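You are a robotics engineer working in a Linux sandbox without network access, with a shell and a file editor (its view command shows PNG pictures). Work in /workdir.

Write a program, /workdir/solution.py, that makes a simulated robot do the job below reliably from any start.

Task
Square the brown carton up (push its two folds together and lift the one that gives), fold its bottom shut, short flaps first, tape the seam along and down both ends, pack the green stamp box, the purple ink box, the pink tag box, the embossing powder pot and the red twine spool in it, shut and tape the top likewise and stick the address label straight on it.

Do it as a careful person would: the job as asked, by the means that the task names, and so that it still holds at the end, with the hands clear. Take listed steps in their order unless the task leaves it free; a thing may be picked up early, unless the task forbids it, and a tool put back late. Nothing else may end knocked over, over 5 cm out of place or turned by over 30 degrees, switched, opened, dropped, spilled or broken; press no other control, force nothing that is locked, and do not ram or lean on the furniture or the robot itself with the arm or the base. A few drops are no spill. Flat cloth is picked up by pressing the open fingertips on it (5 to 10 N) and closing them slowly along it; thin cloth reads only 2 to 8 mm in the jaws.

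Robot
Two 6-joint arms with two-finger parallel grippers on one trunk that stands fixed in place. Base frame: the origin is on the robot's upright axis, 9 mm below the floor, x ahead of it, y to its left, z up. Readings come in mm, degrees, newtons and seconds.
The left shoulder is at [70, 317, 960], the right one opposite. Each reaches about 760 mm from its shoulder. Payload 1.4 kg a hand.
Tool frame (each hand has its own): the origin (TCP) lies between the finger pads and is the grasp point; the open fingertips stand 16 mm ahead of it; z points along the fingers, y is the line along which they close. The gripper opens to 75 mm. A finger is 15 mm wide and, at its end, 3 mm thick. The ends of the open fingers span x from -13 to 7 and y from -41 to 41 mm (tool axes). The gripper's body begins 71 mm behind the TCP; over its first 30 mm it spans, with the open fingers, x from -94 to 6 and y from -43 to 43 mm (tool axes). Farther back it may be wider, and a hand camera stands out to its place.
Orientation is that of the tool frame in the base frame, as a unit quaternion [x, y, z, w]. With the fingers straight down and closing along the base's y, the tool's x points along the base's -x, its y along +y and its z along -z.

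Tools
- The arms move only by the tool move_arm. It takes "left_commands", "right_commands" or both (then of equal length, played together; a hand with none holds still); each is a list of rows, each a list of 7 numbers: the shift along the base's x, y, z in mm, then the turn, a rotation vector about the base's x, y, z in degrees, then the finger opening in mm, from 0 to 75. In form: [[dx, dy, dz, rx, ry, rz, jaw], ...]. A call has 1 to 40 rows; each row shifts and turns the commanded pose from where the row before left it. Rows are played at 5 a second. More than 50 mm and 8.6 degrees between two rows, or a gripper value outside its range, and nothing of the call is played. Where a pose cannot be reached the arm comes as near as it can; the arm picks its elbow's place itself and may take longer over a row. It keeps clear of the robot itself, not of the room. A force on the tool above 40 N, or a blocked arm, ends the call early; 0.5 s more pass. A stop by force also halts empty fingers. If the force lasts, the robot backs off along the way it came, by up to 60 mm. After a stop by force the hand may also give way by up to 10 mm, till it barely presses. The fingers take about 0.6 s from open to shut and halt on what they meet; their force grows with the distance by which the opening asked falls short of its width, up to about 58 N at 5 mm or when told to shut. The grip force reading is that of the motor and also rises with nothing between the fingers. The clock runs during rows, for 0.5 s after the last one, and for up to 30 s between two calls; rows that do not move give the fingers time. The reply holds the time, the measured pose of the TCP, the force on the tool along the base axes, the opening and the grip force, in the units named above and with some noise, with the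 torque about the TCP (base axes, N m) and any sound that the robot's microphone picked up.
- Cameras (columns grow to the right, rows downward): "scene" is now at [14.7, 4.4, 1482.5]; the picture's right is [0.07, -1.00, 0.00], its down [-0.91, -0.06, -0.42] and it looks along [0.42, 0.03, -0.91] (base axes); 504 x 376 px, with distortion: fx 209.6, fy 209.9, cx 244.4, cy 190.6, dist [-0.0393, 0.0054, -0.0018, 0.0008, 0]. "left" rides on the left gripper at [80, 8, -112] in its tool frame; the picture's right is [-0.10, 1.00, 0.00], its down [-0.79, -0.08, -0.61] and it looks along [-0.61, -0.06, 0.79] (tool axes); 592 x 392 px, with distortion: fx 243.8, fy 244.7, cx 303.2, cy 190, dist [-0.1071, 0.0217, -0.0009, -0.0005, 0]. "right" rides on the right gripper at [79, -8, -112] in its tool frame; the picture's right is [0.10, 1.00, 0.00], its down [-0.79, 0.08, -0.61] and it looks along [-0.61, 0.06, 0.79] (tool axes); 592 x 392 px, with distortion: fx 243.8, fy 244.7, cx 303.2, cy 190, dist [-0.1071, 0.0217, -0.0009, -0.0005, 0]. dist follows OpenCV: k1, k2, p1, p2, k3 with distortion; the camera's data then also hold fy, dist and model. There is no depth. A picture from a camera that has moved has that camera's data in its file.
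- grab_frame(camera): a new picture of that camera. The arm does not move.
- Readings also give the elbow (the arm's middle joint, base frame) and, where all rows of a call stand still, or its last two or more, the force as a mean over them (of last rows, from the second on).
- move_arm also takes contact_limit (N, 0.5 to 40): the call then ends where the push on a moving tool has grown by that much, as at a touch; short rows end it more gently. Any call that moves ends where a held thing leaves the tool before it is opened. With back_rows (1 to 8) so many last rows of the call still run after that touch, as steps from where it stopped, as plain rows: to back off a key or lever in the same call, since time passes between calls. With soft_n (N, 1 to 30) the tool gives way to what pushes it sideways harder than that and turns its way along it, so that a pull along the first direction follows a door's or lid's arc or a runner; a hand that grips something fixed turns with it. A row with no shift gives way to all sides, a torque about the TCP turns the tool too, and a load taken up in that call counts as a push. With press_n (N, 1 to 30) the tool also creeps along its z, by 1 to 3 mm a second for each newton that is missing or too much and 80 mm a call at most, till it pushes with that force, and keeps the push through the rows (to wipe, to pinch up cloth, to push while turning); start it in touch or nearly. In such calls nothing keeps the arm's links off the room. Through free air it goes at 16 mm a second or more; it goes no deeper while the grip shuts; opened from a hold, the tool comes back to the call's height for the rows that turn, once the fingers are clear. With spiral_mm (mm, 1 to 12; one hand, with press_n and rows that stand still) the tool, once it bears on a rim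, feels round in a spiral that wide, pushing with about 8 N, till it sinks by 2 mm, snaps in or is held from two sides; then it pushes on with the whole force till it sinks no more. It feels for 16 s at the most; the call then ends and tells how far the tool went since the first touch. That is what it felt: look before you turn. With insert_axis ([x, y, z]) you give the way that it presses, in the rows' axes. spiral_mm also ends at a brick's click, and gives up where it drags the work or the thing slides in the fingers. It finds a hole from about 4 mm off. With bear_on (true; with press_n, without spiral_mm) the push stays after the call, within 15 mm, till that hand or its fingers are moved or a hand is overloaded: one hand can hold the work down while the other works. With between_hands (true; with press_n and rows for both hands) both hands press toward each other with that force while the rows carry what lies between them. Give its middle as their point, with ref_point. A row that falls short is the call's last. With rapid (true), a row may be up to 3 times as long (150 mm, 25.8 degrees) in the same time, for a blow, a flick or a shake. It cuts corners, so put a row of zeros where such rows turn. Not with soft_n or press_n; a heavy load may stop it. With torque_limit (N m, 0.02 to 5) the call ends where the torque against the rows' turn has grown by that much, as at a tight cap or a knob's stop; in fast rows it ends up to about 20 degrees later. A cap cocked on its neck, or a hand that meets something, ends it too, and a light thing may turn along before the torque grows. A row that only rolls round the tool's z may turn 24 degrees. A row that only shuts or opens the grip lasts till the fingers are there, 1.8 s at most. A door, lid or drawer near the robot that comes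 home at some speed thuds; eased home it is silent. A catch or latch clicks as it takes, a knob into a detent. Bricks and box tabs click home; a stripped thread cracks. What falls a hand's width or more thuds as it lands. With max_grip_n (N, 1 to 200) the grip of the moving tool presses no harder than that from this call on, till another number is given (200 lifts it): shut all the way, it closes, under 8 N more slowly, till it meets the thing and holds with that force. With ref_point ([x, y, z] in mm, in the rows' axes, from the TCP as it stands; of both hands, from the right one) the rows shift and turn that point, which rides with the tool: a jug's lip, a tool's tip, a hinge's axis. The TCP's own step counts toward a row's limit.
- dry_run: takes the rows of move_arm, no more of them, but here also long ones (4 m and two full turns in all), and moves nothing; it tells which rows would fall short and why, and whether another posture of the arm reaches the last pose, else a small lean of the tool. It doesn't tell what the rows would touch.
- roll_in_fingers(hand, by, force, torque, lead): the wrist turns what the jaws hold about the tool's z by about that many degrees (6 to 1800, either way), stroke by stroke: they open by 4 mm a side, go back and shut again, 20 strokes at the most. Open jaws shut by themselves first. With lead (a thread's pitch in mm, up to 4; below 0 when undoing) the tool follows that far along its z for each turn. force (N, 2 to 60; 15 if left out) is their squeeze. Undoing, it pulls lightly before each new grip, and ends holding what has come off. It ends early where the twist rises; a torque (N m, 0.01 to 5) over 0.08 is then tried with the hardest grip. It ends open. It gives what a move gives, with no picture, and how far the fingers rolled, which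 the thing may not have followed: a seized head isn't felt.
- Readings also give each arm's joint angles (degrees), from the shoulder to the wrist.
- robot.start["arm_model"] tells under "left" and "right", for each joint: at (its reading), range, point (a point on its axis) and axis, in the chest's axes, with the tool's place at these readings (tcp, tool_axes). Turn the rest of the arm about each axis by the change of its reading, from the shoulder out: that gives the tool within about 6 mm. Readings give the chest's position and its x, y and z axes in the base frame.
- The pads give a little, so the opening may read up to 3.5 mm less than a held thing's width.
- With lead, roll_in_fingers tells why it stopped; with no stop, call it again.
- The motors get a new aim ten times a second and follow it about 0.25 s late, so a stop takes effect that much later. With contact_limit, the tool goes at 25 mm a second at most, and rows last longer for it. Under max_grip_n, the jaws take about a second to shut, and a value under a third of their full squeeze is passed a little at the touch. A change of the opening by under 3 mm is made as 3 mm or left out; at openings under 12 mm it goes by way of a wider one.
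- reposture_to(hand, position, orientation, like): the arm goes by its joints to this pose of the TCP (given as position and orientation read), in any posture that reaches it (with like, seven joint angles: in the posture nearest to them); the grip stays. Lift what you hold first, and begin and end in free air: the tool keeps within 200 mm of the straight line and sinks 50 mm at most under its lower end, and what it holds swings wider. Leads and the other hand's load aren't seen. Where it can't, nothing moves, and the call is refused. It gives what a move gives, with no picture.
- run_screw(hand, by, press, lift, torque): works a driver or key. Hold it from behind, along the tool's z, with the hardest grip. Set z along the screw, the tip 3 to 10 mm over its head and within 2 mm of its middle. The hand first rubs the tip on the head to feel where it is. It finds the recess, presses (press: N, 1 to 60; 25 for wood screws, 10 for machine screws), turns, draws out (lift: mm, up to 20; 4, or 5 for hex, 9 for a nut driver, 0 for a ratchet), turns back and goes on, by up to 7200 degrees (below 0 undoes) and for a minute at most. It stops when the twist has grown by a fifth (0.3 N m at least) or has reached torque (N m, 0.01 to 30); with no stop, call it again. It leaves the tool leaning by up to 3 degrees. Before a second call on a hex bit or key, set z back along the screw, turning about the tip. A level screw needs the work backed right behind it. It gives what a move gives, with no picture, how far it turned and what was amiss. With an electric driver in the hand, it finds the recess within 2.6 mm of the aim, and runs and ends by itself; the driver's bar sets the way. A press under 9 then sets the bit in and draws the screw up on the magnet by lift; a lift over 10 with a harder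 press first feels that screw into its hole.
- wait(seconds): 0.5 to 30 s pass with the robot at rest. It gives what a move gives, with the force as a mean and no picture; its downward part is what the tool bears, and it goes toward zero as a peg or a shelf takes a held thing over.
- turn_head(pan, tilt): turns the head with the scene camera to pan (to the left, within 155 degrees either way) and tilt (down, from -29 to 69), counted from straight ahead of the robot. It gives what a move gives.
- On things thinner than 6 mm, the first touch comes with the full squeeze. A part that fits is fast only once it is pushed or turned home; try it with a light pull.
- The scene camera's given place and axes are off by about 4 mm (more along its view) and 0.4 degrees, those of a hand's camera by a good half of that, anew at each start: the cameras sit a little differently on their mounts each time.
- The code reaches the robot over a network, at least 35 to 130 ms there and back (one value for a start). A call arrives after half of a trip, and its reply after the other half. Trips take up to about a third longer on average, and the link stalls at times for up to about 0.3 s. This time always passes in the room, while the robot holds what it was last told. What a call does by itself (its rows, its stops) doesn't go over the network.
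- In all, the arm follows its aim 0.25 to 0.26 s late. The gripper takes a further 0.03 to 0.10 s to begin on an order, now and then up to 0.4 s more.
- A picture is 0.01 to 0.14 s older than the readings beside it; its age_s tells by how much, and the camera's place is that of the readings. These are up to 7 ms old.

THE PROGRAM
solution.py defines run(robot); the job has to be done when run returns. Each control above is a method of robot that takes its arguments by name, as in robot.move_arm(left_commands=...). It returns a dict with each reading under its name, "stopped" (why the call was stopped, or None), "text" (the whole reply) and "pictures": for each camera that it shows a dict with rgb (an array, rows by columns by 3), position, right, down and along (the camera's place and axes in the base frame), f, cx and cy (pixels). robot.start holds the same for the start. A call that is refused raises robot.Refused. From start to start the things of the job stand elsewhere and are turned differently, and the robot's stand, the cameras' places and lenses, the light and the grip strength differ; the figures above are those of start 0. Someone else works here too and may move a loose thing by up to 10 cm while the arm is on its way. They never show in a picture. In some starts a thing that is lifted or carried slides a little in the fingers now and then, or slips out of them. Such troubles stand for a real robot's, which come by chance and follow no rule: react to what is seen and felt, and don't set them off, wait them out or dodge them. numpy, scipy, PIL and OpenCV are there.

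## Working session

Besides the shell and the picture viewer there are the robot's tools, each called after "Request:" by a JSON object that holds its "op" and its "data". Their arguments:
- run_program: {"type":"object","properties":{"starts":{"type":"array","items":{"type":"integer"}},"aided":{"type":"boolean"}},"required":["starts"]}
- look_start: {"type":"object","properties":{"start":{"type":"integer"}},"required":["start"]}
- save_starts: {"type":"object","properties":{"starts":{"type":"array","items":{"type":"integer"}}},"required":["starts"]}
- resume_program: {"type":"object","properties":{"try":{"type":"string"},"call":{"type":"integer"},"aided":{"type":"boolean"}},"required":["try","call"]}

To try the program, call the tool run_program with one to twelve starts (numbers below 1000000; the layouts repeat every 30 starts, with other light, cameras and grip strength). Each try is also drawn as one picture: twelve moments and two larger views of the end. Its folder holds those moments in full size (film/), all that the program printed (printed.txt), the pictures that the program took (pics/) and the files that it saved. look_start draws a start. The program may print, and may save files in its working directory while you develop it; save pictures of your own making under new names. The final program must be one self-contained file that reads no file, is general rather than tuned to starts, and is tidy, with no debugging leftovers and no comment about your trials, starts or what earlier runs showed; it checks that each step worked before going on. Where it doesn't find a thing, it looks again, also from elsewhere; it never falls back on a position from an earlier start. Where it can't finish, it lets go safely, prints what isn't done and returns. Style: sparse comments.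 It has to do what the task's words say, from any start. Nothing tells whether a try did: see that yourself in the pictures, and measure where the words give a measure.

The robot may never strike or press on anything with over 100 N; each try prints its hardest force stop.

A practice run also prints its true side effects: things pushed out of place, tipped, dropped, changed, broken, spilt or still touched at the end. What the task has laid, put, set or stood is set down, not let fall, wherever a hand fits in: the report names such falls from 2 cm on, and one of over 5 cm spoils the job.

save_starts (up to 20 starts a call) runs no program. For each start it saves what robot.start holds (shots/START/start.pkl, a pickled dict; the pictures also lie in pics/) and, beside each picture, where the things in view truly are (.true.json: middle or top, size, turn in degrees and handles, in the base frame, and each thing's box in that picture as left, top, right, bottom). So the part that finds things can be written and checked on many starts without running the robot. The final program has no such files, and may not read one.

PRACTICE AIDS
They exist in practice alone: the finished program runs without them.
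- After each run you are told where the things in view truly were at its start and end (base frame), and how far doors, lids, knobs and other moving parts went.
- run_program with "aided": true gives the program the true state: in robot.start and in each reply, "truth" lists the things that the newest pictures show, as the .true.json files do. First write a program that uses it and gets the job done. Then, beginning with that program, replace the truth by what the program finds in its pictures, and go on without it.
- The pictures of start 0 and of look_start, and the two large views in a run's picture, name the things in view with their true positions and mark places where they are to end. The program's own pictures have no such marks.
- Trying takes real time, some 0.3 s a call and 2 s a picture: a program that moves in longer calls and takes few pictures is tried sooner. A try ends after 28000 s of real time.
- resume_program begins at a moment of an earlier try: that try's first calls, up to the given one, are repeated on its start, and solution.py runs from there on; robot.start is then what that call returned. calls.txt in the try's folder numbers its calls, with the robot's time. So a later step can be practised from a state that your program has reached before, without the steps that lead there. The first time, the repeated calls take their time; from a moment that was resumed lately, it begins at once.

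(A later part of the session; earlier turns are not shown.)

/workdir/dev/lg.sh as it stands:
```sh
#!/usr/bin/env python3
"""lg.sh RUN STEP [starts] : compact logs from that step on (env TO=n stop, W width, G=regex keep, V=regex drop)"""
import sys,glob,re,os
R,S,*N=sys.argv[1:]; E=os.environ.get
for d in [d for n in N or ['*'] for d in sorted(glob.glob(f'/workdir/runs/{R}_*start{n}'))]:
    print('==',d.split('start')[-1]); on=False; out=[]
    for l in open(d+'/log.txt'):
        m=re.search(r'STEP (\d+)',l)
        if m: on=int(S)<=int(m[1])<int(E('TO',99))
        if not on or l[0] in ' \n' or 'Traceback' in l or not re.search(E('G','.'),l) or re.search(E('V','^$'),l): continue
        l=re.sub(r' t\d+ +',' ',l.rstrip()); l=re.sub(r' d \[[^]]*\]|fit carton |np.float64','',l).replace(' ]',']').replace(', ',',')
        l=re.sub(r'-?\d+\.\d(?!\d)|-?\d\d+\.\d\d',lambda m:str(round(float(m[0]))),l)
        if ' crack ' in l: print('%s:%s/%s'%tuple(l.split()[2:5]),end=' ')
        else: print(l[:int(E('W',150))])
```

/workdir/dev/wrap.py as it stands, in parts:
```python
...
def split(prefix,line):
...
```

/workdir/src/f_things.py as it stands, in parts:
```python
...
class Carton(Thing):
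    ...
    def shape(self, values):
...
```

```bash
cd /workdir && cp old/final_109.py solution.py; V='miss' W=200 dev/lg.sh 110 6 | tail -50; grep -B12 -A3 "spool cannot" runs/106_start234/log.txt runs/100_start223/log.txt -h | cut -c1-200; sed -n 95,202p src/c_bot.py
```

```text
347 fit pink tag box ok 0.65 [601 522 744 -41] [([597,523,759],139)]
347 plan pink tag box 63 [24 -24 88] [-239 234 0]
352 gripped 61 [0 1 -1]
357 set [-3 1 2] 61
361 fit pink tag box ok 0.65 [353 355 736 -41] [([346,360,753],139)]
361 plan pink tag box 0.22 [0 5 0] [49 -40 16]
366 gripped 41 [0 -1 3]
370 ok 0.64 [432 31 735 58 0 -51 1 -45 -0] [428,37,750] 58 BB=90 LT=-48 RT=-48
373 set [-4 2 0] 41
376 fit pink tag box ok 0.62 [449 -28 741 55] [([442,-22,760],-124)]
378 fit embossing powder pot ok 0.71 [454 469 740 -42] [([446,474,767],139)]
378 plan embossing powder pot 0.06 [0 10 0] [-3 72 9]
383 gripped 40 [-2 -1 4]
387 ok 0.68 [431 31 735 58 0 -50 1 -46 0] [427,37,750] 58 FB=90 LT=-48 RT=-48
390 set [-6 2 -3] 40
393 fit embossing powder pot ok 0.76 [462 95 744 -122] [([455,103,768],57)]
395 fit red twine spool ok 0.29 [508 546 744 -42] [([508,545,768],139)]
395 plan red twine spool 0.06 [0 10 0] [-3 -72 7]
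402 TROUBLE the red twine spool cannot be gripped
404 fit red twine spool NO 0.06 [508 546 744 -42] [([519,534,768],159)]
409 fit red twine spool ok 0.32 [527 527 744 -42] [([519,534,768],159)]
409 fit red twine spool NO 0.20 [508 546 744 -42] [([519,534,768],159)]
409 fit red twine spool NO 0.03 [508 546 744 -42] [([519,534,768],159)]
412 fit red twine spool ok 0.30 [518 534 744 -42] [([519,534,768],159)]
412 plan red twine spool 0.06 [0 10 0] [-3 -72 7]
419 TROUBLE the red twine spool cannot be gripped
421 fit red twine spool NO 0.06 [518 534 744 -42] [([528,520,768],170)]
426 fit red twine spool ok 0.32 [536 513 744 -42] [([528,520,768],170)]
426 fit red twine spool NO 0.18 [518 534 744 -42] [([528,520,768],170)]
426 fit red twine spool NO 0.21 [518 534 744 -42] [([528,520,768],170)]
429 fit red twine spool NO 0.04 [536 513 744 -42] [([508,452,768],173)]
434 fit red twine spool ok 0.32 [518 446 744 -42] [([508,452,768],173)]
434 fit red twine spool NO 0.17 [536 513 744 -42] [([508,452,768],173)]
434 fit red twine spool NO 0.15 [536 513 744 -42] [([508,452,768],173)]
437 fit red twine spool NO 0.08 [518 446 744 -42] [([508,452,768],173)]
442 fit red twine spool ok 0.31 [518 447 743 -42] [([508,452,768],173)]
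442 fit red twine spool NO 0.16 [518 446 744 -42] [([508,452,768],173)]
442 fit red twine spool ok 0.26 [517 446 743 -42] [([508,452,768],173)]
443 plan red twine spool 0.06 [0 10 0] [-3 -72 7]
448 gripped 37 [0 -2 1]
452 ok 0.68 [431 31 736 58 1 -49 1 -46 0] [427,37,750] 58 FB=90 LT=-48 RT=-48
455 set [-4 3 -2] 37
458 fit red twine spool NO 0.11 [390 -28 745 58] [([382,-9,769],139)]
460 fit green stamp box ok 0.76 [488 383 742 -41] [([481,388,763],139)]
460 plan green stamp box 0.60 [0 5 0] [-3 8 11]
465 gripped 45 [0 -3 5]
469 ok 0.65 [430 31 736 57 0 -50 0 -46 0] [426,38,750] 57 FB=90 LT=-48 RT=-48
472 set [-5 4 -2] 45
475 fit green stamp box ok 0.67 [427 46 744 -124] [([422,53,763],57)]
479 ok 0.73 [429 33 734 57 0 -49 0 -46 -1] [425,38,750] 57 LT=-48
338 t635   fit pink tag box ok 0.59 [477.2 -61.4 733.4 56.7] d [-0.8 1.9 -4.9 -1.1] [([480.0, -60.0, 752.0], -123.0)]
339 t641   miss left 1.65 0.56
340 t641   fit embossing powder pot ok 0.72 [376.2 414.5 735.7 -54.6] d [0.9 0.2 -1.2 -0 ] [([382.0, 416.0, 758.0], 126.0)]
340 t641   plan embossing powder pot 0.06 [0 10 0] [-3 64 9.4]
345 t648   gripped 40.30 [0.4 -1.4 -1.3]
347 t655   miss left 2.99 0.44
349 t655   fit carton ok 0.70 [457.3 -3.3 730.7 57.5 -0.3 -51.5 0 -44.2 -0.9] d [-0.5 -0 0.5 -0.3] [465.0, -2.0, 741.0] 58 FB=90 LT=-47 RT=-48
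352 t662   set [-3.6 0.4 -2.3] 40.30
355 t667   fit embossing powder pot ok 0.68 [482.3 51.6 737.9 -122.5] d [-6.8 -0.7 -0.4 0 ] [([489.0, 54.0, 760.0], 57.0)]
356 t671   miss left 3.15 0.33
357 t671   fit red twine spool ok 0.31 [453.5 470.4 737.9 -54.6] d [-0.1 0.4 -1 0 ] [([460.0, 471.0, 759.0], 126.0)]
357 t671   plan red twine spool 0.06 [0 10 0] [-3 -64 7.3]
364 t684   TROUBLE the red twine spool cannot be gripped
365 t685   miss left 3.09 0.47
366 t685   fit red twine spool ok 0.43 [394.9 393.6 737.3 -54.6] d [-58.7 -76.7 -0.6 0 ] [([401.0, 395.0, 759.0], 128.0)]
367 t689   miss left 2.73 0.43
--
362 t651   fit pink tag box ok 0.69 [513 24 740.6 -114.5] d [1.2 1.5 -4.7 0.5] [([510.0, 33.0, 756.0], -115.0)]
363 t656   miss left 2.67 0.68
364 t656   fit embossing powder pot ok 0.57 [587.4 512.9 737.7 -12.9] d [-1.7 -0.5 0.1 -0 ] [([586.0, 520.0, 763.0], -13.0)]
364 t656   plan embossing powder pot 22.12 [0 -25 0] [-3 64 9.4]
369 t663   gripped 39.40 [1.2 0.6 3 ]
371 t668   miss left 0.98 0.21
373 t668   fit carton ok 0.73 [450.6 7.2 737.6 64.8 0.7 -54.1 -0.6 -44.4 1.1] d [0.1 0.3 0 -0.2] [452.0, 13.0, 746.0] 65 FB=90 LT=-47 RT=-49
376 t675   set [-3.9 -1.4 -5.3] 39.40
379 t680   fit embossing powder pot ok 0.60 [461.6 58.2 745.4 64.8] d [-13.6 -8.2 0.2 0 ] [([465.0, 65.0, 764.0], 34.0)]
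380 t683   miss left 2.54 0.64
381 t683   fit red twine spool ok 0.31 [557.3 417.2 741.8 -12.9] d [-10.1 -3.9 0 0 ] [([565.0, 428.0, 764.0], -13.0)]
381 t683   plan red twine spool 0.06 [0 10 0] [-3 -64 7.3]
388 t696   TROUBLE the red twine spool cannot be gripped
389 t697   miss left 2.10 0.37
390 t697   fit red twine spool ok 0.60 [530.2 510.1 740.5 -12.9] d [-27.1 92.9 -1.3 0 ] [([537.0, 518.0, 764.0], -13.0)]
391 t704   miss left 4.65 0.27
    def tip(self):
        return apply(self.pose, self.point)

    def bearing(self, p):
        return azimuth(np.asarray(p)[:2] - self.kin.base[:2])

    def balls(self, bare=False):
        return self.kin.balls(self.kin.solve(self.pose)[0], self.width, None if bare else self.held)

    def mirrored(self, q):
        return vec(*q) * (-self.side, 1, 1, 1, -self.side, -self.side)

    def room(self, q, solids=(), other=None, jaw=None, bare=False):
        """Millimetres between the arm in these postures and the robot itself, the solids or the other arm's balls."""
        jaw = self.jaw if jaw is None else jaw
        aimed = self.told.balls(q - self.offset, jaw)
        balls = self.kin.balls(q, jaw, None if bare else self.held)[..., 6:, :]
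        own = np.minimum(apart(aimed[..., 14:, :], aimed[..., :5, :]), clearance(aimed[..., 6:, :], ROBOT_BODY)) - 10
        room = np.minimum(own, clearance(balls, solids))
        return room if other is None else np.minimum(room, apart(balls, other) - 10)

    def command(self, T, force):
        """The pose to send so that the tool comes to rest at T, pushing with this force."""
        kin = self.kin
        q = kin.solve(kin.nearest(T, self.point))[0]
        self.sense = np.clip(self.sense + (q - self.track) / 0.15, -1, 1)
        self.track = q
        effort = self.effort(q, force)
        aim = q - self.misreading(q, effort, self.sense) + effort / STIFFNESS + FRICTION * self.sense + self.trim
        low = np.maximum(kin.low + 0.5, (-180, -180, 20, -180, -180, -180))
        return self.told.fk(np.clip(aim, low, kin.high - 0.5))


class Bot:
    def __init__(self, robot):
        self.robot = robot
        self.arms = self.left, self.right = Arm(robot.start, "left"), Arm(robot.start, "right")
        self.mount = np.eye(4)
        self.heard = ""

    def call(self, name, **arguments):
        try:
            reply = getattr(self.robot, name)(**arguments)
        except self.robot.Refused as refusal:
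            raise Failed(f"{name} was refused: {refusal}")
        if "left_position" in reply:
            for arm in self.arms:
                arm.read(reply)
        self.heard += str(reply.get("heard", ""))
        for arm in self.arms:
            gone = f"({arm.name} hand): the held thing left" in str(reply.get("stopped"))
            if arm.thing and (gone or arm.width < min(np.ptp(arm.thing.corners, axis=0).min() - 2, 8)):
                raise self.lose(arm)
        return reply

    def lose(self, arm):
        thing = arm.thing
        thing.values[:2], thing.lost = (arm.pose @ inv(arm.grasp))[:2, 3], True
        arm.release()
        for arm in self.arms:
            arm.resync()
        return Failed(f"the {thing.name} slipped out of the fingers")

    def move(self, paths, speed=35, turn=6.5, jaw=None, **options):
        """Plays waypoints (a pose, or a pose and a force) for one arm or both. False if it ended early."""
        length = max(map(len, paths.values()))
        ways = {}
        for arm, path in paths.items():
            way = [(arm.goal, arm.force)] + [w if isinstance(w, tuple) else (w, NO_FORCE) for w in path]
            ways[arm] = way + way[-1:] * (length + 1 - len(way))
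            arm.jaw = arm.jaw if jaw is None else jaw
        rows = []
        for i in range(length):
            legs = {arm: way[i] + way[i + 1] for arm, way in ways.items()}
            n = math.ceil(max(max(norm(B[:3, 3] - A[:3, 3]) / speed, norm(turn_between(A, B)) / turn,
                                  norm(g - f) / 2.5, 1) for A, f, B, g in legs.values()) - 0.01)
            for s in np.arange(1, n + 1) / n:
                for arm, (A, f, B, g) in legs.items():
                    arm.goal, arm.force = blend(A, B, s, arm.point), f + s * (g - f)
                rows += self.rows_to({arm: arm.command(arm.goal, arm.force) for arm in legs})
        for i in range(0, len(rows), 40):
            reply = self.call("move_arm", **options,
                              **{arm.name + "_commands": [row[arm] for row in rows[i:i + 40]] for arm in paths})
            if reply["stopped"] or "as far as the arm can" in reply["text"] or "would meet" in reply["text"]:
                for arm in paths:
                    arm.resync()
                return False
        return True

    @staticmethod
    def rows_to(commands):
        steps = {arm: np.r_[T[:3, 3] - arm.sent[:3, 3], turn_between(arm.sent, T)] for arm, T in commands.items()}
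        n = math.ceil(max(max(norm(step[:3]) / 49, norm(step[3:]) / 8.5, 0.5) for step in steps.values()))
        for arm, T in commands.items():
            arm.sent = T
        return [{arm: [*map(float, step / n), float(arm.jaw)] for arm, step in steps.items()}] * n

    def go(self, arm, *path, **options):
        return self.move({arm: path}, **options)

    def both(self, path_of, **options):
        return self.move({arm: path_of(arm) for arm in self.arms}, **options)

    def grip(self, arm, jaw, **options):
        self.go(arm, *[(arm.goal, arm.force)] * 2, jaw=jaw, **options)
        return arm.width

    def settle(self, *arms, times=2):
```

```bash
cd /workdir && cat src/e_fit.py; sed -n 1,48p src/f_things.py; grep -n "def search" -A36 src/g_bench.py; cat dev/lib.py; python3 - <<'E'
import cv2,numpy as np,glob
fs=sorted(glob.glob('runs/110_start280/f*_red.jpg'))
print(fs)
ims=[]
for f in fs:
    im=cv2.imread(f)
    for k in range(im.shape[1]//400):
        t=im[:,400*k:400*k+400].copy(); cv2.putText(t,f.split('/')[-1][:4],(4,16),0,.55,(0,255,255),2); ims.append(t)
ims+=[0*ims[0]]*(-len(ims)%4)
cv2.imwrite('v/m.png',np.vstack([np.hstack(ims[i:i+4]) for i in range(0,len(ims),4)]))
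E
ls runs/*/f*_red.pkl | cut -d/ -f2 | sort -u | wc -l;  ls runs/*/f*_red.pkl | wc -l
```

```text
# ---------------------------------------------------------------- fitting shapes to pictures

HUES = {"brown": (33, 20, 0.19), "amber": (37, 16, 0.72), "gold": (51, 9, 0.35), "red": (2, 15, 0.6),
        "green": (95, 32, 0.2), "purple": (-87, 24, 0.2), "pink": (-37, 31, 0.14)}
CUBE = np.array(list(itertools.product((-1, 1), repeat=3)), float)
DRUM = np.array([(*sincos(a), z) for a in range(0, 360, 12) for z in (-1, 1)])


def ramp(x, width):
    return np.clip(0.5 + x / width, 0, 1)


def grid(*ranges):
    return np.array(list(itertools.product(*ranges)), float)


def lookup(image, pixels, method=cv2.INTER_LINEAR):
    flat = np.float32(pixels).reshape(len(pixels), -1, 2)
    found = cv2.remap(image, flat, None, method, borderMode=cv2.BORDER_REPLICATE)
    return found.reshape(pixels.shape[:-1] + image.shape[2:])


class Colours(dict):
    """How much each pixel of a picture looks like a named colour, or any of several, from 0 to 1."""

    def __init__(self, rgb):
        self.log = np.log(cv2.GaussianBlur(np.float32(rgb), (0, 0), 0.7) + 4)
        red, green, blue = np.moveaxis(self.log, -1, 0)
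        chroma, light = red - (green + blue) / 2 + 0.866j * (green - blue), self.log.mean(-1)
        grey = (abs(chroma - 0.05) < 0.25) & (light >= np.percentile(light, 40))
        if grey.any():
            chroma -= np.median(chroma[grey].real) + 1j * np.median(chroma[grey].imag)
            light -= np.median(light[grey])
        self.hue, self.strength, self.light = np.angle(chroma, deg=True), abs(chroma), light

    def __missing__(self, name):
        if " " in name:
            image = np.max([self[part] for part in name.split()], 0)
        elif name == "wood":
            image = self["brown"] * ramp(self.light + 0.35, 0.9)
        elif name == "black":
            image = ramp(-1.1 - self.light, 0.6)
        elif name in HUES:
            hue, width, strength = HUES[name]
            image = ramp(width - abs(self.hue - hue), 10) * ramp(self.strength - strength, 0.14)
        else:
            shade = ramp(self.light + 0.05, 1.1) if name == "white" else ramp(-0.55 - self.light, 0.6)
            image = ramp(0.29 - self.strength, 0.15) * shade
        self[name] = np.float32(image)
        return self[name]


class Solid:
    def __init__(self, T, centre, size, colour="brown", form=CUBE):
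        self.pose, self.half, self.colour, self.form = T @ pose(centre), vec(*size) / 2, colour, form
        self.corners = apply(self.pose, form * self.half)

    def entry(self, eye, points):
        """How far along each line from the eye to a point the solid begins; infinite if it is missed."""
        back = inv(self.pose)
        half = self.half * (1 if self.form is CUBE else vec(0.85, 0.85, 1))
        origin, way = apply(back, eye), (points - eye) @ back[:3, :3].T + 1e-9
        near, far = ((-np.sign(way) * half - origin) / way).max(-1), ((np.sign(way) * half - origin) / way).min(-1)
        return np.where((near < far) & (far > 0), near, np.inf)

    def gap(self, balls):
        local = abs(apply(inv(self.pose), balls[..., :3]))
        if self.form is DRUM:
            local[..., 0], local[..., 1] = norm(local[..., :2]), 0
        outside = local - self.half
        return norm(np.maximum(outside, 0)) + np.minimum(outside.max(-1), 0) - balls[..., 3]


class Outline:
    """Points on the visible edges of some solids, and the edges that a picture has across each of them."""

    def __init__(self, view, solids, reach=None, only=None):
        self.view = view
        corners, rows, first = np.vstack([solid.corners for solid in solids]), [], 0
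        local = (corners - view.eye) @ axes(corners.mean(0) - view.eye, X + Y)
        flat = np.float32(500 * local[:, :2] / np.maximum(local[:, 2:], 1))
        for k, solid in enumerate(solids):
            hull = first + cv2.convexHull(flat[first:first + len(solid.corners)], returnPoints=False)[:, 0]
            first += len(solid.corners)
            for a, b in zip(hull, np.roll(hull, -1)) if solid.colour and only in (None, k) else ():
                n = round(norm(corners[a] - corners[b]) / np.clip(solid.half.max() / 10, 3, 7))
                rows += [(k, a, b, 2 * i + 1, 2 * n) for i in range(n)]
        owner, a, b, share, whole = np.array(rows, int).reshape(-1, 5).T
        edge = corners[b] - corners[a]
        points = corners[a] + edge * (share / whole)[:, None]
        outward = np.cross(edge, points - view.eye)
        outward /= norm(outward)[:, None]
        inner = np.zeros(len(points), bool)
        seen = view.sees(points) if reach else ~inner
        for k, solid in enumerate(solids):
            seen &= (owner == k) | (solid.entry(view.eye, points + 0.3 * outward) > 1)
            alike = np.array([other.colour == solid.colour for other in solids])[owner]
            inner |= alike & np.isfinite(solid.entry(view.eye, points + 6 * outward))
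        self.ends, self.share = (a[seen], b[seen]), (share / whole)[seen, None]
        self.outward, self.inner, self.owner, self.points = outward[seen], inner[seen], owner[seen], points[seen]
        if reach:
            self.pixel = norm(self.points - view.eye) / view.K[0, 0]
            self.offsets = np.linspace(-1, 1, 81) * (reach + 3 * self.pixel[:, None])
            self.strength = self.edges(solids, edge[seen] / norm(edge[seen])[:, None]) if seen.any() else self.offsets

    def edges(self, solids, along):
        view = self.view
        centre = view.project(self.points)[:, None]
        across, along = (view.project(self.points + way)[:, None] - centre for way in (self.outward, along))
        line = centre + self.offsets[..., None] * across
        across, along = across / norm(across)[..., None], along / norm(along)[..., None]
        steps = [side * lookup(view.colours.log, line + 0.7 * side * across + shift * along, cv2.INTER_CUBIC)
                 for side in (-1, 1) for shift in (-1.2, 0, 1.2)]
        contrast = norm(sum(steps)) / 3
        sharp = contrast * np.exp(lookup(view.colours.light, line))
        peak = np.pad((sharp[:, 1:-1] > sharp[:, :-2]) & (sharp[:, 1:-1] >= sharp[:, 2:]), ((0, 0), (1, 1)))
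        likely = np.zeros(contrast.shape)
        least = vec(*[0.5 if solid.colour == "wood" else 0.1 for solid in solids])[self.owner, None]
        for k in set(self.owner):
            own, image = self.owner == k, view.colours[solids[k].colour]
            likely[own] = lookup(image, (line - 2 * across)[own]) - lookup(image, (line + 2 * across)[own])
        likely = np.where(self.inner[:, None], 0.7 * (1 - abs(likely)), np.clip(1.5 * likely, least, 1))
        return peak * likely * contrast ** 2 / (contrast ** 2 + 0.1 ** 2)

    def shift(self, solids):
        corners = np.vstack([solid.corners for solid in solids])
        points = (1 - self.share) * corners[self.ends[0]] + self.share * corners[self.ends[1]]
        return dot(points - self.points, self.outward)

    def support(self, slack=1.5):
        return (self.strength * np.exp(-0.5 * (self.offsets / (slack + 0.6 * self.pixel[:, None])) ** 2)).max(1)


def refine(views, shape, guess, spread, slack=6):
    """The parameters near the guess with which the shape's edges lie on the pictures' edges."""
    guess, spread = vec(*guess), vec(*spread) + 1e-6
    values = guess.copy()
    for slacks in ((slack, slack, slack * 0.7, slack * 0.5),
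                   (slack * 0.5, slack * 0.35, slack * 0.25, 1), (1, 0.8, 0.8)):
        solids = shape(values)
        outlines = [Outline(view, solids, 2.5 * slacks[0]) for view in views]
        nudged = [shape(values + 0.1 * step) for step in np.eye(len(values))]
        slopes = 10 * np.array([np.concatenate([o.shift(moved) for o in outlines]) for moved in nudged]).T
        offsets, strength, pixel = (np.concatenate([getattr(o, name) for o in outlines])
                                    for name in ("offsets", "strength", "pixel"))
        change = 0 * values
        for wide in slacks:
            variance = wide ** 2 + (0.5 * pixel) ** 2
            pull = strength * np.exp(-0.5 * (offsets - (slopes @ change)[:, None]) ** 2 / variance[:, None])
            total = pull.sum(1)
            weighted = slopes.T * (0.2 * total / (total + 0.3) / variance)
            change = np.linalg.solve(weighted @ slopes + np.diag(spread ** -2),
                                     weighted @ (dot(pull, offsets) / (total + 1e-9)) + (guess - values) / spread ** 2)
        values = values + change
    return values


def agreement(views, solids):
    """The share of the solids' silhouette that the pictures confirm, as a geometric mean over their colours."""
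    outlines = [Outline(view, solids, 4) for view in views]
    support = np.concatenate([o.support()[~o.inner] for o in outlines])
    colours = np.array([solids[k].colour for o in outlines for k in o.owner[~o.inner]], str)
    shares = [support[colours == c].sum() / (np.sum(colours == c) + 6) for c in {solid.colour for solid in solids} if c]
    return np.prod(shares) ** (1 / len(shares))


class Thing:
    """Something whose place is kept as values (x, y, z, yaw and more) and found again in pictures."""

    def __init__(self, name, parts, values, step, period=180, need=0.4, toppled=()):
        self.name, self.values, self.step, self.need = name, vec(*values), step, need
        self.lies, self.lost = [(parts, period)] + [(shape, period or 360) for shape in toppled], False
        self.lay(0)

    def lay(self, lie):
        self.lie, (self.parts, self.period) = lie, self.lies[lie]
        self.spread = vec(10, 10, 3, 6 if self.period else 0)

    def shape(self, values):
        return self.parts(frame(*values[:4]))

    @property
    def frame(self):
        return frame(*self.values[:4])

    @property
    def solids(self):
        return self.shape(self.values)

    bulk = solids

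    @property
    def corners(self):
        return np.vstack([solid.corners for solid in self.parts(np.eye(4))])

    def moved(self, x, y, yaw):
        return self.values + np.pad([x, y, 0, yaw], (0, len(self.values) - 4))

    def contrast(self, view, solids, shifts):
        """For each shift, how much more the solids' colours show just inside their silhouette than just outside."""
        outline, shares = Outline(view, solids), []
        for colour in {solid.colour for solid in solids} - {None}:
            own = np.flatnonzero(np.array([solid.colour == colour for solid in solids])[outline.owner] & ~outline.inner)
            own = own[::1 + len(own) // 60]
            if len(own):
                image = np.where(view.clear, view.colours[colour], np.float32(np.nan))
                points = shifts[:, None] + outline.points[own]
                inside, outside = (lookup(image, view.project(points + d * outline.outward[own]))
                                   for d in (-0.7 * self.step, 0.7 * self.step))
                shares.append(np.nan_to_num(inside * (1 - 0.7 * outside), nan=min(self.need - 0.05, 0.25)).mean(1))
        return np.prod(shares, 0) ** (1 / max(len(shares), 1))

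    def candidates(self, views, reach, turn):
        steps = self.step * np.arange(-(reach // self.step), reach // self.step + 1)
        shifts = grid(steps, steps, [0])
        radius = max(norm(solid.corners[:, :2] - self.values[:2]).max() for solid in self.solids)
        turn = min(turn, self.period / 2)
        yaws = np.linspace(-turn, turn, 1 + 2 * math.ceil(turn * radius / (90 * self.step)))
        scores = np.array([sum(self.contrast(view, self.shape(self.moved(0, 0, yaw)), shifts) for view in views)
                           for yaw in yaws])
        yield self.values
        for _ in range(3):
            i, j = np.unravel_index(scores.argmax(), scores.shape)
            yield self.moved(*shifts[j, :2], yaws[i])
            scores[max(i - 1, 0):i + 2, norm(shifts - shifts[j]) < 1.5 * self.step] = -1

    def fit(self, views, reach=110, turn=40):
        """Looks for it near where it was; False, and nothing changed, if the pictures don't show it."""
        fits = [refine(views, self.shape, guess, self.spread, self.step / 2)
                for guess in self.candidates(views, reach, turn)]
        self.score, best = max((agreement(views, self.shape(values)), i) for i, values in enumerate(fits))
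        if self.score > self.need:
            self.values = fits[best]
        return self.score > self.need

    def fit_anyhow(self, views, reach):
        """Looks for it turned any way and on any of its sides."""
        before, found = (self.lie, self.values), {}
        for lie in range(len(self.lies)):
            self.lay(lie)
            self.values = before[1]
            if self.fit(views, reach, 180):
                found[self.score - 0.08 * bool(lie)] = lie, self.values
        self.score = max(found, default=0)
        lie, self.values = found.get(self.score, before)
        self.lay(lie)
        self.lost &= not found
        return bool(found)


# ---------------------------------------------------------------- the things

BOARD, FLAP, HALF_LENGTH, HALF_WIDTH, HALF_HEIGHT = 3.2, 76, 106.6, 76.6, 50.5
GUN_RESTS = [pose(up * Z, rot(Y, pitch) @ rot(X, roll))
             for up, pitch, roll in ((0, 0, 0), (3, -21, -90), (-12, -7, 90), (-3, 0, 180))]
DRUM_RESTS = [pose((-20, 0, 20), rot(Y, 90)), pose(39 * Z, rot(Y, 180))]


def flat_shape(T):
    """The flat carton about its middle on the table; the fold that gives is at +x."""
    lift = rot(Y, -2)
    panels = (T @ pose((-75, 0, 1.6)), 210), (T @ pose((105, 0, 4.2), lift), 150), \
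             (T @ pose((-105, 0, 7.5), lift), 150), (T @ pose((75, 0, 10.1)), 210)
    return [Solid(P, (0, 0, 0), size) for P, length in panels
            for size in ((length, 101, BOARD), (length - 4, 253 if length > 200 else 246, BOARD))]


def slit_darkness(views, T, x):
    points = apply(T, grid((-110, -90, -70, 70, 90, 110), x + np.arange(-9, 10), [11])[:, (1, 0, 2)]).reshape(6, -1, 3)
    light = np.vstack([lookup(view.colours.light, view.project(points))[view.sees(points).all(1)] for view in views])
    return np.mean(np.median(light, 1) - light.min(1))


def gun_shape(T):
    """About the middle of the handle; x toward the roller, y toward the roll."""
    return [Solid(T, (5, 0, 0), (130, 21, 35), "red"), Solid(T, (129, 26, 0), (110, 110, 48), "amber", DRUM),
            Solid(T, (129, 26, 0), (75, 75, 50), "red", DRUM), Solid(T, (234.5, -32.5, 0), (24, 24, 52), None, DRUM),
            Solid(T, (110, 21, -27), (110, 70, 5), None), Solid(T, (200, -15, 0), (50, 30, 50), None)]


def toppled(shape, rest, T):
    return shape(T @ rest)


def label_shape(T):
    return [Solid(T, (0, 0, 0), (114, 76, 0.4), "white")]


def feeder_shape(T):
    """About the label's middle; the end that stands out over the feeder is at -x."""
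    return label_shape(T) + [Solid(T, (31, 0, -38.5), (108, 116, 75), "dark")]


def tray_shape(T):
    return [Solid(T, (0, 0, 5), (170, 280, 10))]


def box_shape(size, colour, T):
72:    def search(self, *guesses):
73-        """The guess that fits best with the arms out of the way; failing that, the cameras look from elsewhere."""
74-        self.both(lambda arm: [shifted(arm.goal, 70 * Z)], speed=20)
75-        self.park()
76-        small = guesses[0] in self.goods
77-        for pan in 0, 25, -25:
78-            views = self.overlook(guesses[0].values[:3] + 4 * pan * Y) if pan or small else []
79-            if not small:
80-                self.call("turn_head", pan=pan, tilt=55)
81-                views += self.look()
82-                self.call("turn_head", pan=0, tilt=55)
83-            found = [guess for guess in guesses if guess.fit_anyhow(views, (110 if small else 200) + 5 * abs(pan))]
84-            if found:
85-                return max(found, key=lambda guess: guess.score)
86-        raise Failed(f"the {guesses[0].name} is not to be seen")
87-
88-    def find(self, thing, *cameras, **options):
89-        if not thing.fit(self.look(*cameras), **options):
90-            self.search(thing)
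91-            thing.fit(self.look(*cameras), **options)
92-
93-    def approach(self, thing, hover, *cameras, jaw=0):
94-        """Brings the hands near a thing, and follows it if it turns out to lie elsewhere."""
95-        if thing.lost:
96-            self.search(thing)
97-        for _ in range(4):
98-            before = thing.frame
99-            self.reach(hover(), jaw)
100-            if not thing.fit(self.look(*cameras)):
101-                self.search(thing)
102-                self.reach(hover(), jaw)
103-            if norm((thing.frame - before)[:2, 3]) < 12 and norm(turn_between(before, thing.frame)) < 6:
104-                return
105-        raise Failed(f"the {thing.name} does not stay in place")
106-
107-    def gauge(self, arm, *cameras, droop=2):
108-        """Measures how the held thing lies in the fingers; gives how well it is seen there."""
import glob,pickle,json,sys,os,time
for _f in sorted(glob.glob('/workdir/src/*.py')): exec(compile(open(_f).read(),_f,'exec'))
np.set_printoptions(precision=1,suppress=True,linewidth=220)
def start_of(n): return pickle.load(open(f'/workdir/shots/{n%30}/start.pkl','rb'))
def truth_of(n): return {t['name']:t for c in ('scene','left','right') for t in json.load(open(f'/workdir/shots/{n%30}/pics/000_{c}.true.json'))['things']}
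class _R: pass
def load047(n,sel=None):
    start,data=pickle.load(open(f'/workdir/runs/047_start{n}/cal.pkl','rb'))
    r=_R(); r.start=dict(start,pictures=start_of(n)['pictures']); bot=Bot(r); views=[]; truth={}
    for i,d in enumerate(data):
        k=(i-3)//2
        for t in d['truth']: truth[t['name']]=t
        if sel is not None and 0<=k<20 and k not in sel: continue
        for a in bot.arms: a.__dict__.update(d['arms'][a.name])
        v=View(bot,d['cam'],d['pic']); v.k=k; v.truth={t['name']:t for t in d['truth']}; views.append(v)
    return bot,views,truth
S047=[1,3,7,8,12,16,22,25]
def cal047(n):
    bot,views,truth=load047(n); fn=f'/workdir/dev/cache/e{n}.pkl'
    if not os.path.exists(fn):
        global sightings
        _s=sightings; sightings=lambda v: pickle.load(open(f'/workdir/dev/cache/s{n}.pkl','rb'))
        pickle.dump(calibrate(bot,views),open(fn,'wb')); sightings=_s
    r=pickle.load(open(fn,'rb')); apply_errors(bot,views,r[0]); bot.marks=r[3]
    return bot,views,truth
def crop(v,p,r,size=300,im=None):
    c=v.project(vec(*p)); h=r*v.K[0,0]/norm(vec(*p)-v.eye)*1.15; s=size/2/h
    M=np.array([[s,0,size/2-s*c[0]],[0,s,size/2-s*c[1]]])
    return cv2.warpAffine(np.ascontiguousarray(v.rgb[...,::-1]) if im is None else im,M,(size,size),flags=cv2.INTER_CUBIC),M
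def mont(ims,cols,fn='/workdir/v/m.png'):
    ims=list(ims)+[0*ims[0]]*(-len(ims)%cols)
    cv2.imwrite(fn,np.vstack([np.hstack(ims[i:i+cols]) for i in range(0,len(ims),cols)]))
def overlay(v,solids,p,r,size=450):
    im,M=crop(v,p,r,size); o=Outline(v,solids,4)
    if len(o.points):
      for u,i,s in zip(v.project(o.points)@M[:,:2].T+M[:,2],o.inner,o.support()):
        cv2.circle(im,tuple((u*16).astype(int)),16,(255,255,0) if i else (0,255,0) if s>.3 else (0,0,255),-1,cv2.LINE_AA,4)
    return im
def oldview(f,bot=[]):
    if not bot: r=_R(); r.start=start_of(9); bot.append(Bot(r))
    b=bot[0]; p=pickle.load(open(f,'rb')); v=View(b,'scene',p); v.pose=p['C']; v.eye=v.pose[:3,3]
    v.balls=np.vstack([a.kin.balls(a.kin.solve(p['hands'][a.name])[0],20) for a in b.arms])
    v.truth={t['name'].replace('brown carton ',''):t for t in p['truth']}
    return v
def layout(n):
    T=truth_of(n)
    if n in S047: T=dict({t['name']:t for d in pickle.load(open(f'/workdir/runs/047_start{n}/cal.pkl','rb'))[1] for t in d['truth']},**T)
    zt=[t['foot_top_z'][0]-6*k.endswith(('box','pot','spool')) for k,t in T.items() if 'foot_top_z' in t and k!='address label'][0]; L={'table':zt}
    P={'':(0,0),' back bottom flap':(150,-88.5),' left bottom flap':(-30,-85),' back wall':(150,0),' left wall':(-30,0),' back top flap':(150,88.5),' left top flap':(-30,85),' front bottom flap':(0,-88.5),' right bottom flap':(180,-85)}
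    a,b=np.array([(complex(*p)-75,complex(*T['brown carton'+k]['centre'][:2])) for k,p in P.items() if 'brown carton'+k in T]).T
    r=((b-b.mean())*(a-a.mean()).conj()).sum(); r/=abs(r); c=b.mean()-r*a.mean(); L['flat']=vec(c.real,c.imag,zt,np.angle(r,deg=True))
    if 'red tape gun' in T: g=T['red tape gun']; L['gun']=vec(*g['handles'][0],g['yaw'])
    if 'order goods board' in T: t=T['order goods board']; L['tray']=vec(*t['centre'][:2],zt,t['yaw'])
    if 'address label' in T: t=T['address label']; L['label']=vec(*t['centre'],t['yaw']+90)
    for k,t in T.items():
        if k.endswith(('box','pot','spool')): L[k]=vec(*t['centre'][:2],t['foot_top_z'][0],t['yaw'])
    return L
class _U(pickle.Unpickler):
    def persistent_load(s, name): return globals().get(name)
def load(fn): return _U(open(fn,'rb')).load()

def survey_of(n):
    fs=sorted(glob.glob(f'/workdir/runs/*_start{n}/survey.pkl'))
    vs=load(fs[-1])
    for v in vs: v.arm=v.rgb.shape[1]!=504
    return vs
['runs/110_start280/f059_red.jpg', 'runs/110_start280/f395_red.jpg', 'runs/110_start280/f404_red.jpg', 'runs/110_start280/f409_red.jpg', 'runs/110_start280/f412_red.jpg', 'runs/110_start280/f421_red.jpg', 'runs/110_start280/f426_red.jpg', 'runs/110_start280/f429_red.jpg', 'runs/110_start280/f434_red.jpg', 'runs/110_start280/f437_red.jpg', 'runs/110_start280/f442_red.jpg', 'runs/110_start280/f458_red.jpg']
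38
127
```

View /workdir/v/m.png

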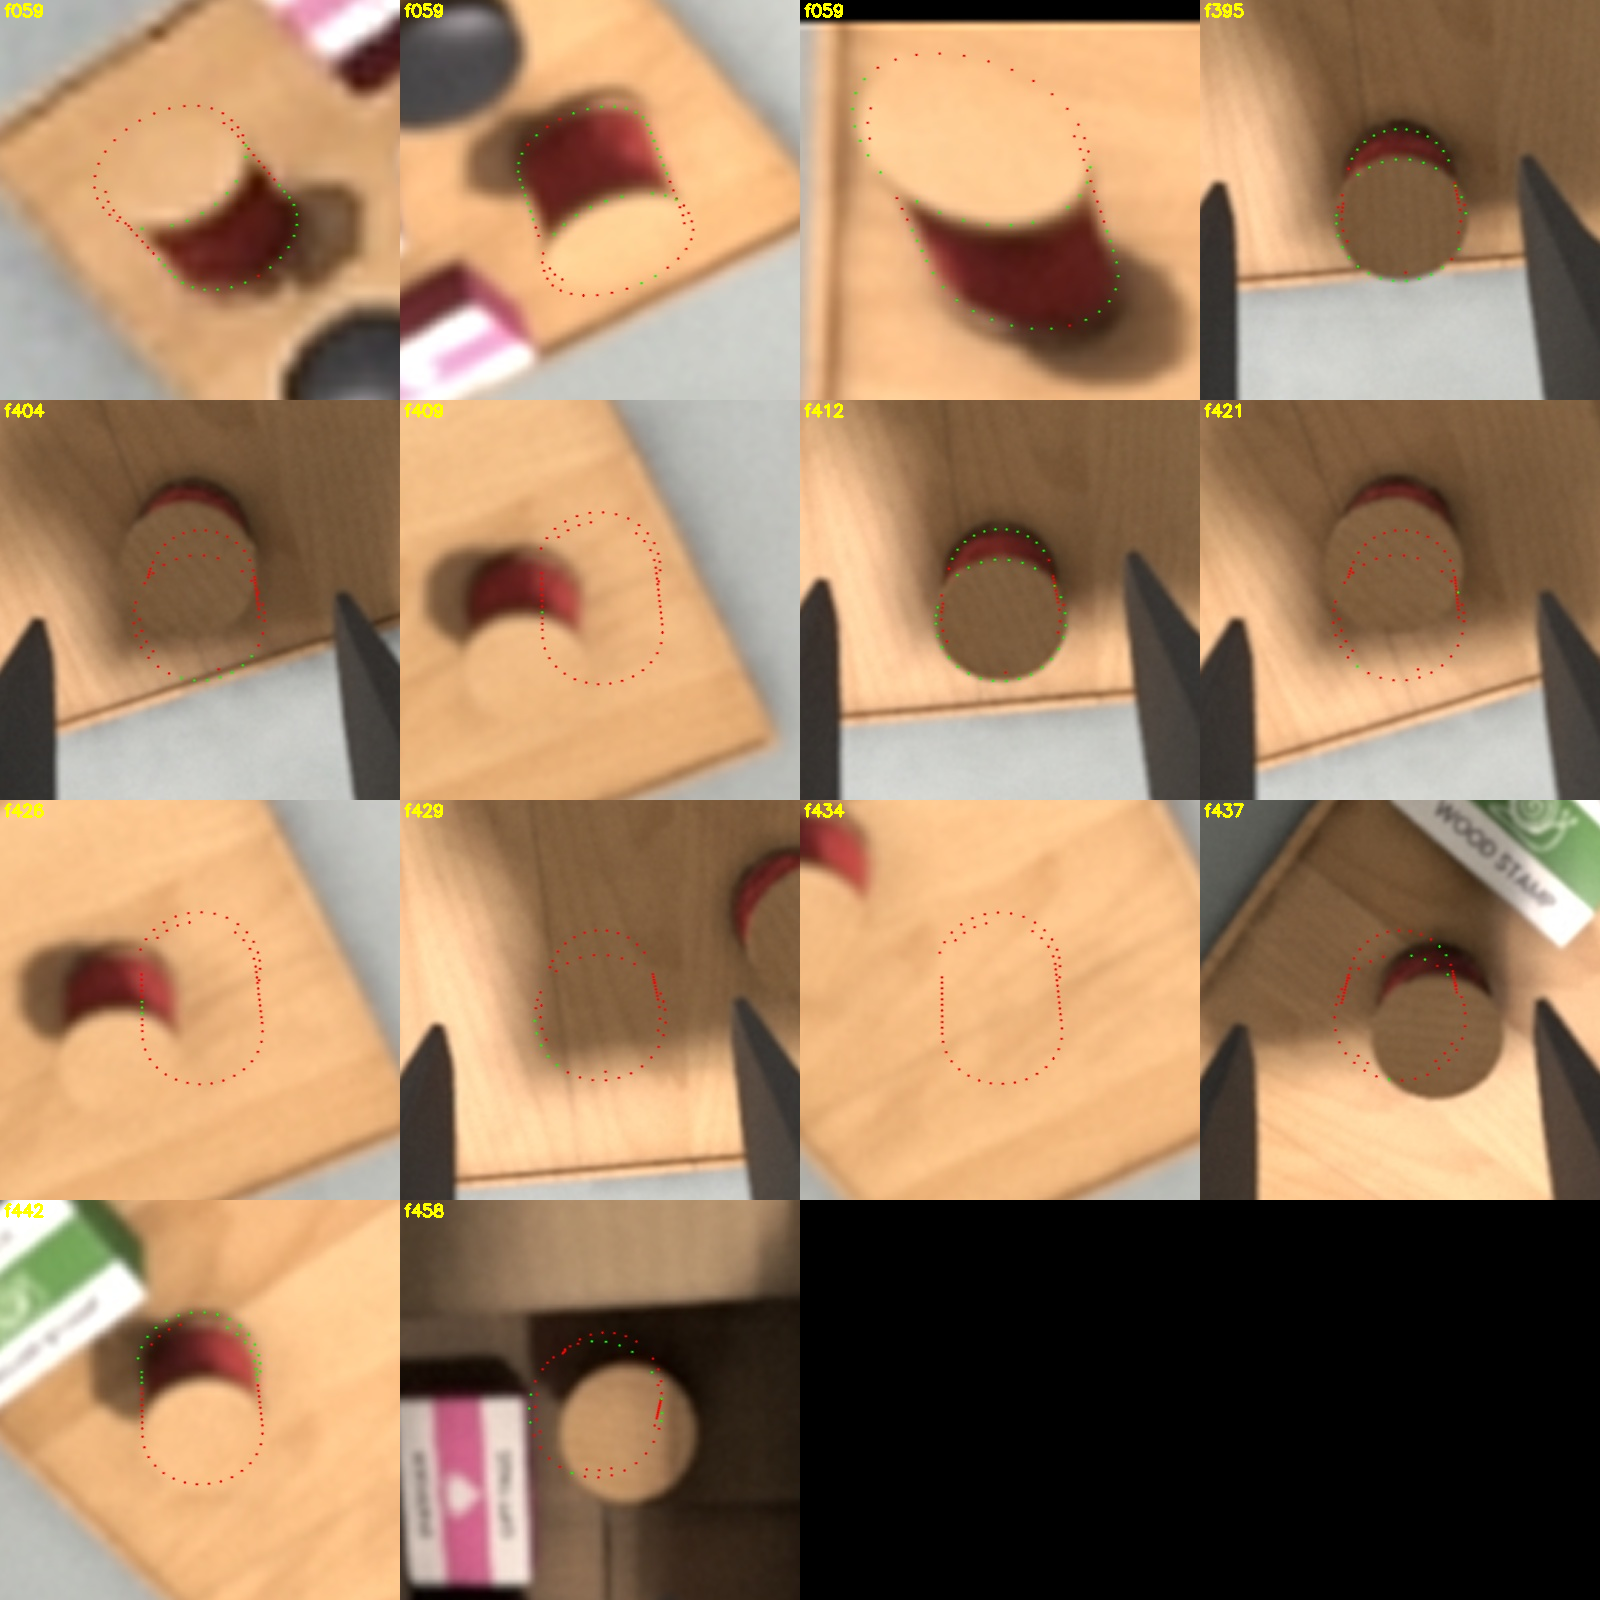

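```bash
cd /workdir && sed -n 1,94p src/c_bot.py; grep -n "def look" -A14 src/*.py | cut -d- -f3-; grep -n "class View" -A40 src/*.py | cut -d- -f3-
```

```text
# ---------------------------------------------------------------- motion

STIFFNESS = np.radians(vec(80, 80, 80, 10, 10, 10))
NO_FORCE = np.zeros(3)
FRICTION = vec(0.12, 0.3, 0.28, 0.25, 0.25, 0.22)
FLEX = vec(0.03, 0.035, 0.025, 0.31, 0.7, 0.3)
BACKLASH = -vec(0.12, 0.02, 0, 0.01, 0.02, 0.01)


def detour(start, end, rooms, spread, wanted):
    """A short path that keeps each kind of room as wanted, or as much as its ends allow; and what it lacks of that."""
    s = np.linspace(0, 1, 21)
    bends = np.array([np.interp(s, (0, 0.25, 0.75, 1), shape) for shape in ((0, 1, 0, 0), (0, 0, 1, 0))]).T
    line = start + s[:, None] * (end - start)
    direct = np.array(rooms(line[None]))
    need = np.minimum(wanted, np.minimum(direct[..., :1] + 2 * wanted * s, direct[..., -1:] + 2 * wanted * (1 - s)))
    best, lack, random = np.zeros((2, len(start))), need - direct, np.random.default_rng(0)
    for scale in (1, 1, 0.6, 0.4, 0.25, 0.15) if lack.max() > 0.15 * wanted else ():
        tries = best + scale * np.linspace(0, 1.3, 90)[:, None, None] * random.normal(0, spread, (90,) + best.shape)
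        paths = line + bends @ tries
        lacks = np.maximum(need - rooms(paths), 0).max(0)
        i = (dot(lacks, lacks) + 20 * norm(np.diff(paths, axis=1) / spread).sum(1)).argmin()
        best, lack = tries[i], lacks[i]
    return line + bends @ best, lack.max()


def as_balls(points, radius=0):
    return np.pad(points, ((0, 0), (0, 1)), constant_values=radius)


def apart(balls, others):
    a, b = balls[..., :3], np.swapaxes(others[..., :3], -1, -2)
    squared = dot(a, a)[..., None] + (b * b).sum(-2)[..., None, :] - 2 * a @ b
    return (np.sqrt(abs(squared)) - balls[..., 3:] - others[..., None, :, 3]).min((-1, -2))


def clearance(balls, solids):
    return np.min([solid.gap(balls).min(-1) for solid in solids], 0, initial=np.inf)


class Arm:
    """The joints are springs: a force is made by aiming beyond the pose wanted."""

    def __init__(self, start, name):
        self.name, self.side = name, 1 if name == "left" else -1
        self.kin, self.told = Kinematics(start, name), Kinematics(start, name)
        self.offset, self.trim, self.sense = np.zeros((3, 6))
        self.mount = np.eye(4)
        self.jaw = np.clip(start[name + "_width"], 0, 75)
        self.release()
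        self.read(start)
        self.camera = inv(self.reading) @ camera_pose(start["pictures"][name])
        self.resync()

    def release(self):
        self.point, self.load, self.thing, self.held = TIP, (TIP, 0), None, None

    def hold(self, thing, grasp, point=None, load=(TIP, 0)):
        """The grasp, the working point and the weight's place are given in the thing's frame."""
        back, corners = inv(grasp), thing.corners[::1 + len(thing.corners) // 36]
        self.thing, self.grasp, self.hold_as = thing, grasp, partial(self.hold, thing, point=point, load=load)
        self.point, self.load = TIP if point is None else apply(back, point), (apply(back, load[0]), load[1])
        self.held = carried(back, as_balls(corners, 4))

    def read(self, reply):
        self.q = self.kin.angles(reply[self.name + "_joint angles"])
        self.reading = pose(reply[self.name + "_position"],
                            Rotation.from_quat(reply[self.name + "_orientation"]).as_matrix())
        self.width = reply[self.name + "_width"]

    def resync(self):
        self.force = NO_FORCE
        self.sent, self.goal = self.reading, self.pose
        self.track = self.kin.solve(self.goal)[0]

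    def anchor(self):
        """A wide miss in free air shows that the robot's commanded pose has parted from the one sent."""
        shift, turn = (self.pose - self.goal)[:3, 3], turn_between(self.goal, self.pose)
        log("  miss", self.name, norm(shift), norm(turn))
        if norm(shift) > 10 or norm(turn) > 3:
            self.sent = pose(self.sent[:3, 3] + shift, from_rotvec(turn) @ self.sent[:3, :3])

    def effort(self, q, force):
        return self.kin.torque(q, self.point, force) + self.kin.torque(q, self.load[0], self.load[1] * Z)

    def misreading(self, q, effort, sense):
        return self.offset + BACKLASH * sense - FLEX * (self.kin.weight(q) + effort)

    @property
    def pose(self):
        true = self.q + self.misreading(self.q, self.effort(self.q, self.force), self.sense)
        return self.kin.fk(true) @ inv(self.told.fk(self.q)) @ self.reading

    @property
src/e_fit.py:17:def lookup(image, pixels, method=cv2.INTER_LINEAR):
    flat = np.float32(pixels).reshape(len(pixels), -1, 2)
    found = cv2.remap(image, flat, None, method, borderMode=cv2.BORDER_REPLICATE)
    return found.reshape(pixels.shape[:-1] + image.shape[2:])


class Colours(dict):
    """How much each pixel of a picture looks like a named colour, or any of several, from 0 to 1."""

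    def __init__(self, rgb):
        self.log = np.log(cv2.GaussianBlur(np.float32(rgb), (0, 0), 0.7) + 4)
        red, green, blue = np.moveaxis(self.log, -1, 0)
        chroma, light = red - (green + blue) / 2 + 0.866j * (green - blue), self.log.mean(-1)
        grey = (abs(chroma - 0.05) < 0.25) & (light >= np.percentile(light, 40))
        if grey.any():

src/g_bench.py:42:    def look(self, *cameras):
        names = [getattr(camera, "name", camera) for camera in cameras or ("scene", *self.arms)]
        return [View(self, name, self.call("grab_frame", camera=name)["pictures"][name]) for name in names]

    def obstacles(self, *ignored):
        ignored += self.left.thing, self.right.thing
        return self.fixed + [solid for thing in self.things if thing not in ignored for solid in thing.bulk]

    def reach(self, goals, jaw=None):
        if not self.travel(goals, self.fixed + [self.top], self.obstacles()[len(self.fixed):], jaw):
            self.move({arm: [shifted(arm.goal, 40 * Z)] for arm in goals}, 10)
            if not self.travel(goals, self.fixed + [self.top], self.obstacles()[len(self.fixed):], jaw, 0.4):
                raise Failed("the arm was stopped on its way")

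    def reach_both(self, goal_of, jaw=0):
src/d_calib.py:14:class View:
    """A picture, with the camera's place and the part of it that the robot hides."""

    def __init__(self, bot, name, picture):
        self.rgb, self.dist = picture["rgb"], np.array(picture["dist"], float)
        self.K = np.array([[picture["f"], 0, picture["cx"]], [0, picture["fy"], picture["cy"]], [0, 0, 1]])
        self.told = camera_pose(picture)
        self.bot, self.arm = bot, getattr(bot, name, None)
        if self.arm:
            self.q = self.arm.told.solve(self.told @ inv(self.arm.camera))[0]
            self.seat = inv(self.arm.told.fk(self.q)) @ self.told
            self.sense, self.effort = self.arm.sense, self.arm.effort(self.q, self.arm.force)
        self.place()
        self.balls = np.vstack([arm.balls(bare=True) for arm in bot.arms])

    def place(self, scatter=0):
        arm = self.arm
        if arm:
            self.true_q = self.q + arm.misreading(self.q, self.effort, self.sense) + scatter
            self.pose = arm.kin.fk(self.true_q) @ self.seat @ arm.mount
        else:
            self.pose = self.told @ self.bot.mount
        self.eye = self.pose[:3, 3]

    def project(self, points):
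        """Pixels; points behind the camera or far to its side land outside the picture."""
        c = (points - self.eye) @ self.pose[:3, :3]
        depth = np.maximum(c[..., 2], norm(c[..., :2]) / 2.2)
        x, y = c[..., 0] / depth, c[..., 1] / depth
        k1, k2, p1, p2, k3 = self.dist
        r2 = x * x + y * y
        k = 1 + r2 * (k1 + r2 * (k2 + r2 * k3)) + 2 * (p1 * y + p2 * x)
        return np.stack([x * k + p2 * r2, y * k + p1 * r2], -1) * self.K.diagonal()[:2] + self.K[:2, 2]

    def straighten(self, pixels):
        pixels = np.array(pixels, float).reshape(-1, 1, 2)
        return cv2.undistortPointsIter(pixels, self.K, self.dist, None, None, (3, 30, 1e-8))[:, 0]

    def rays(self, pixels):
        xy = self.straighten(pixels)
        rays = np.c_[xy, np.ones(len(xy))] @ self.pose[:3, :3].T
```

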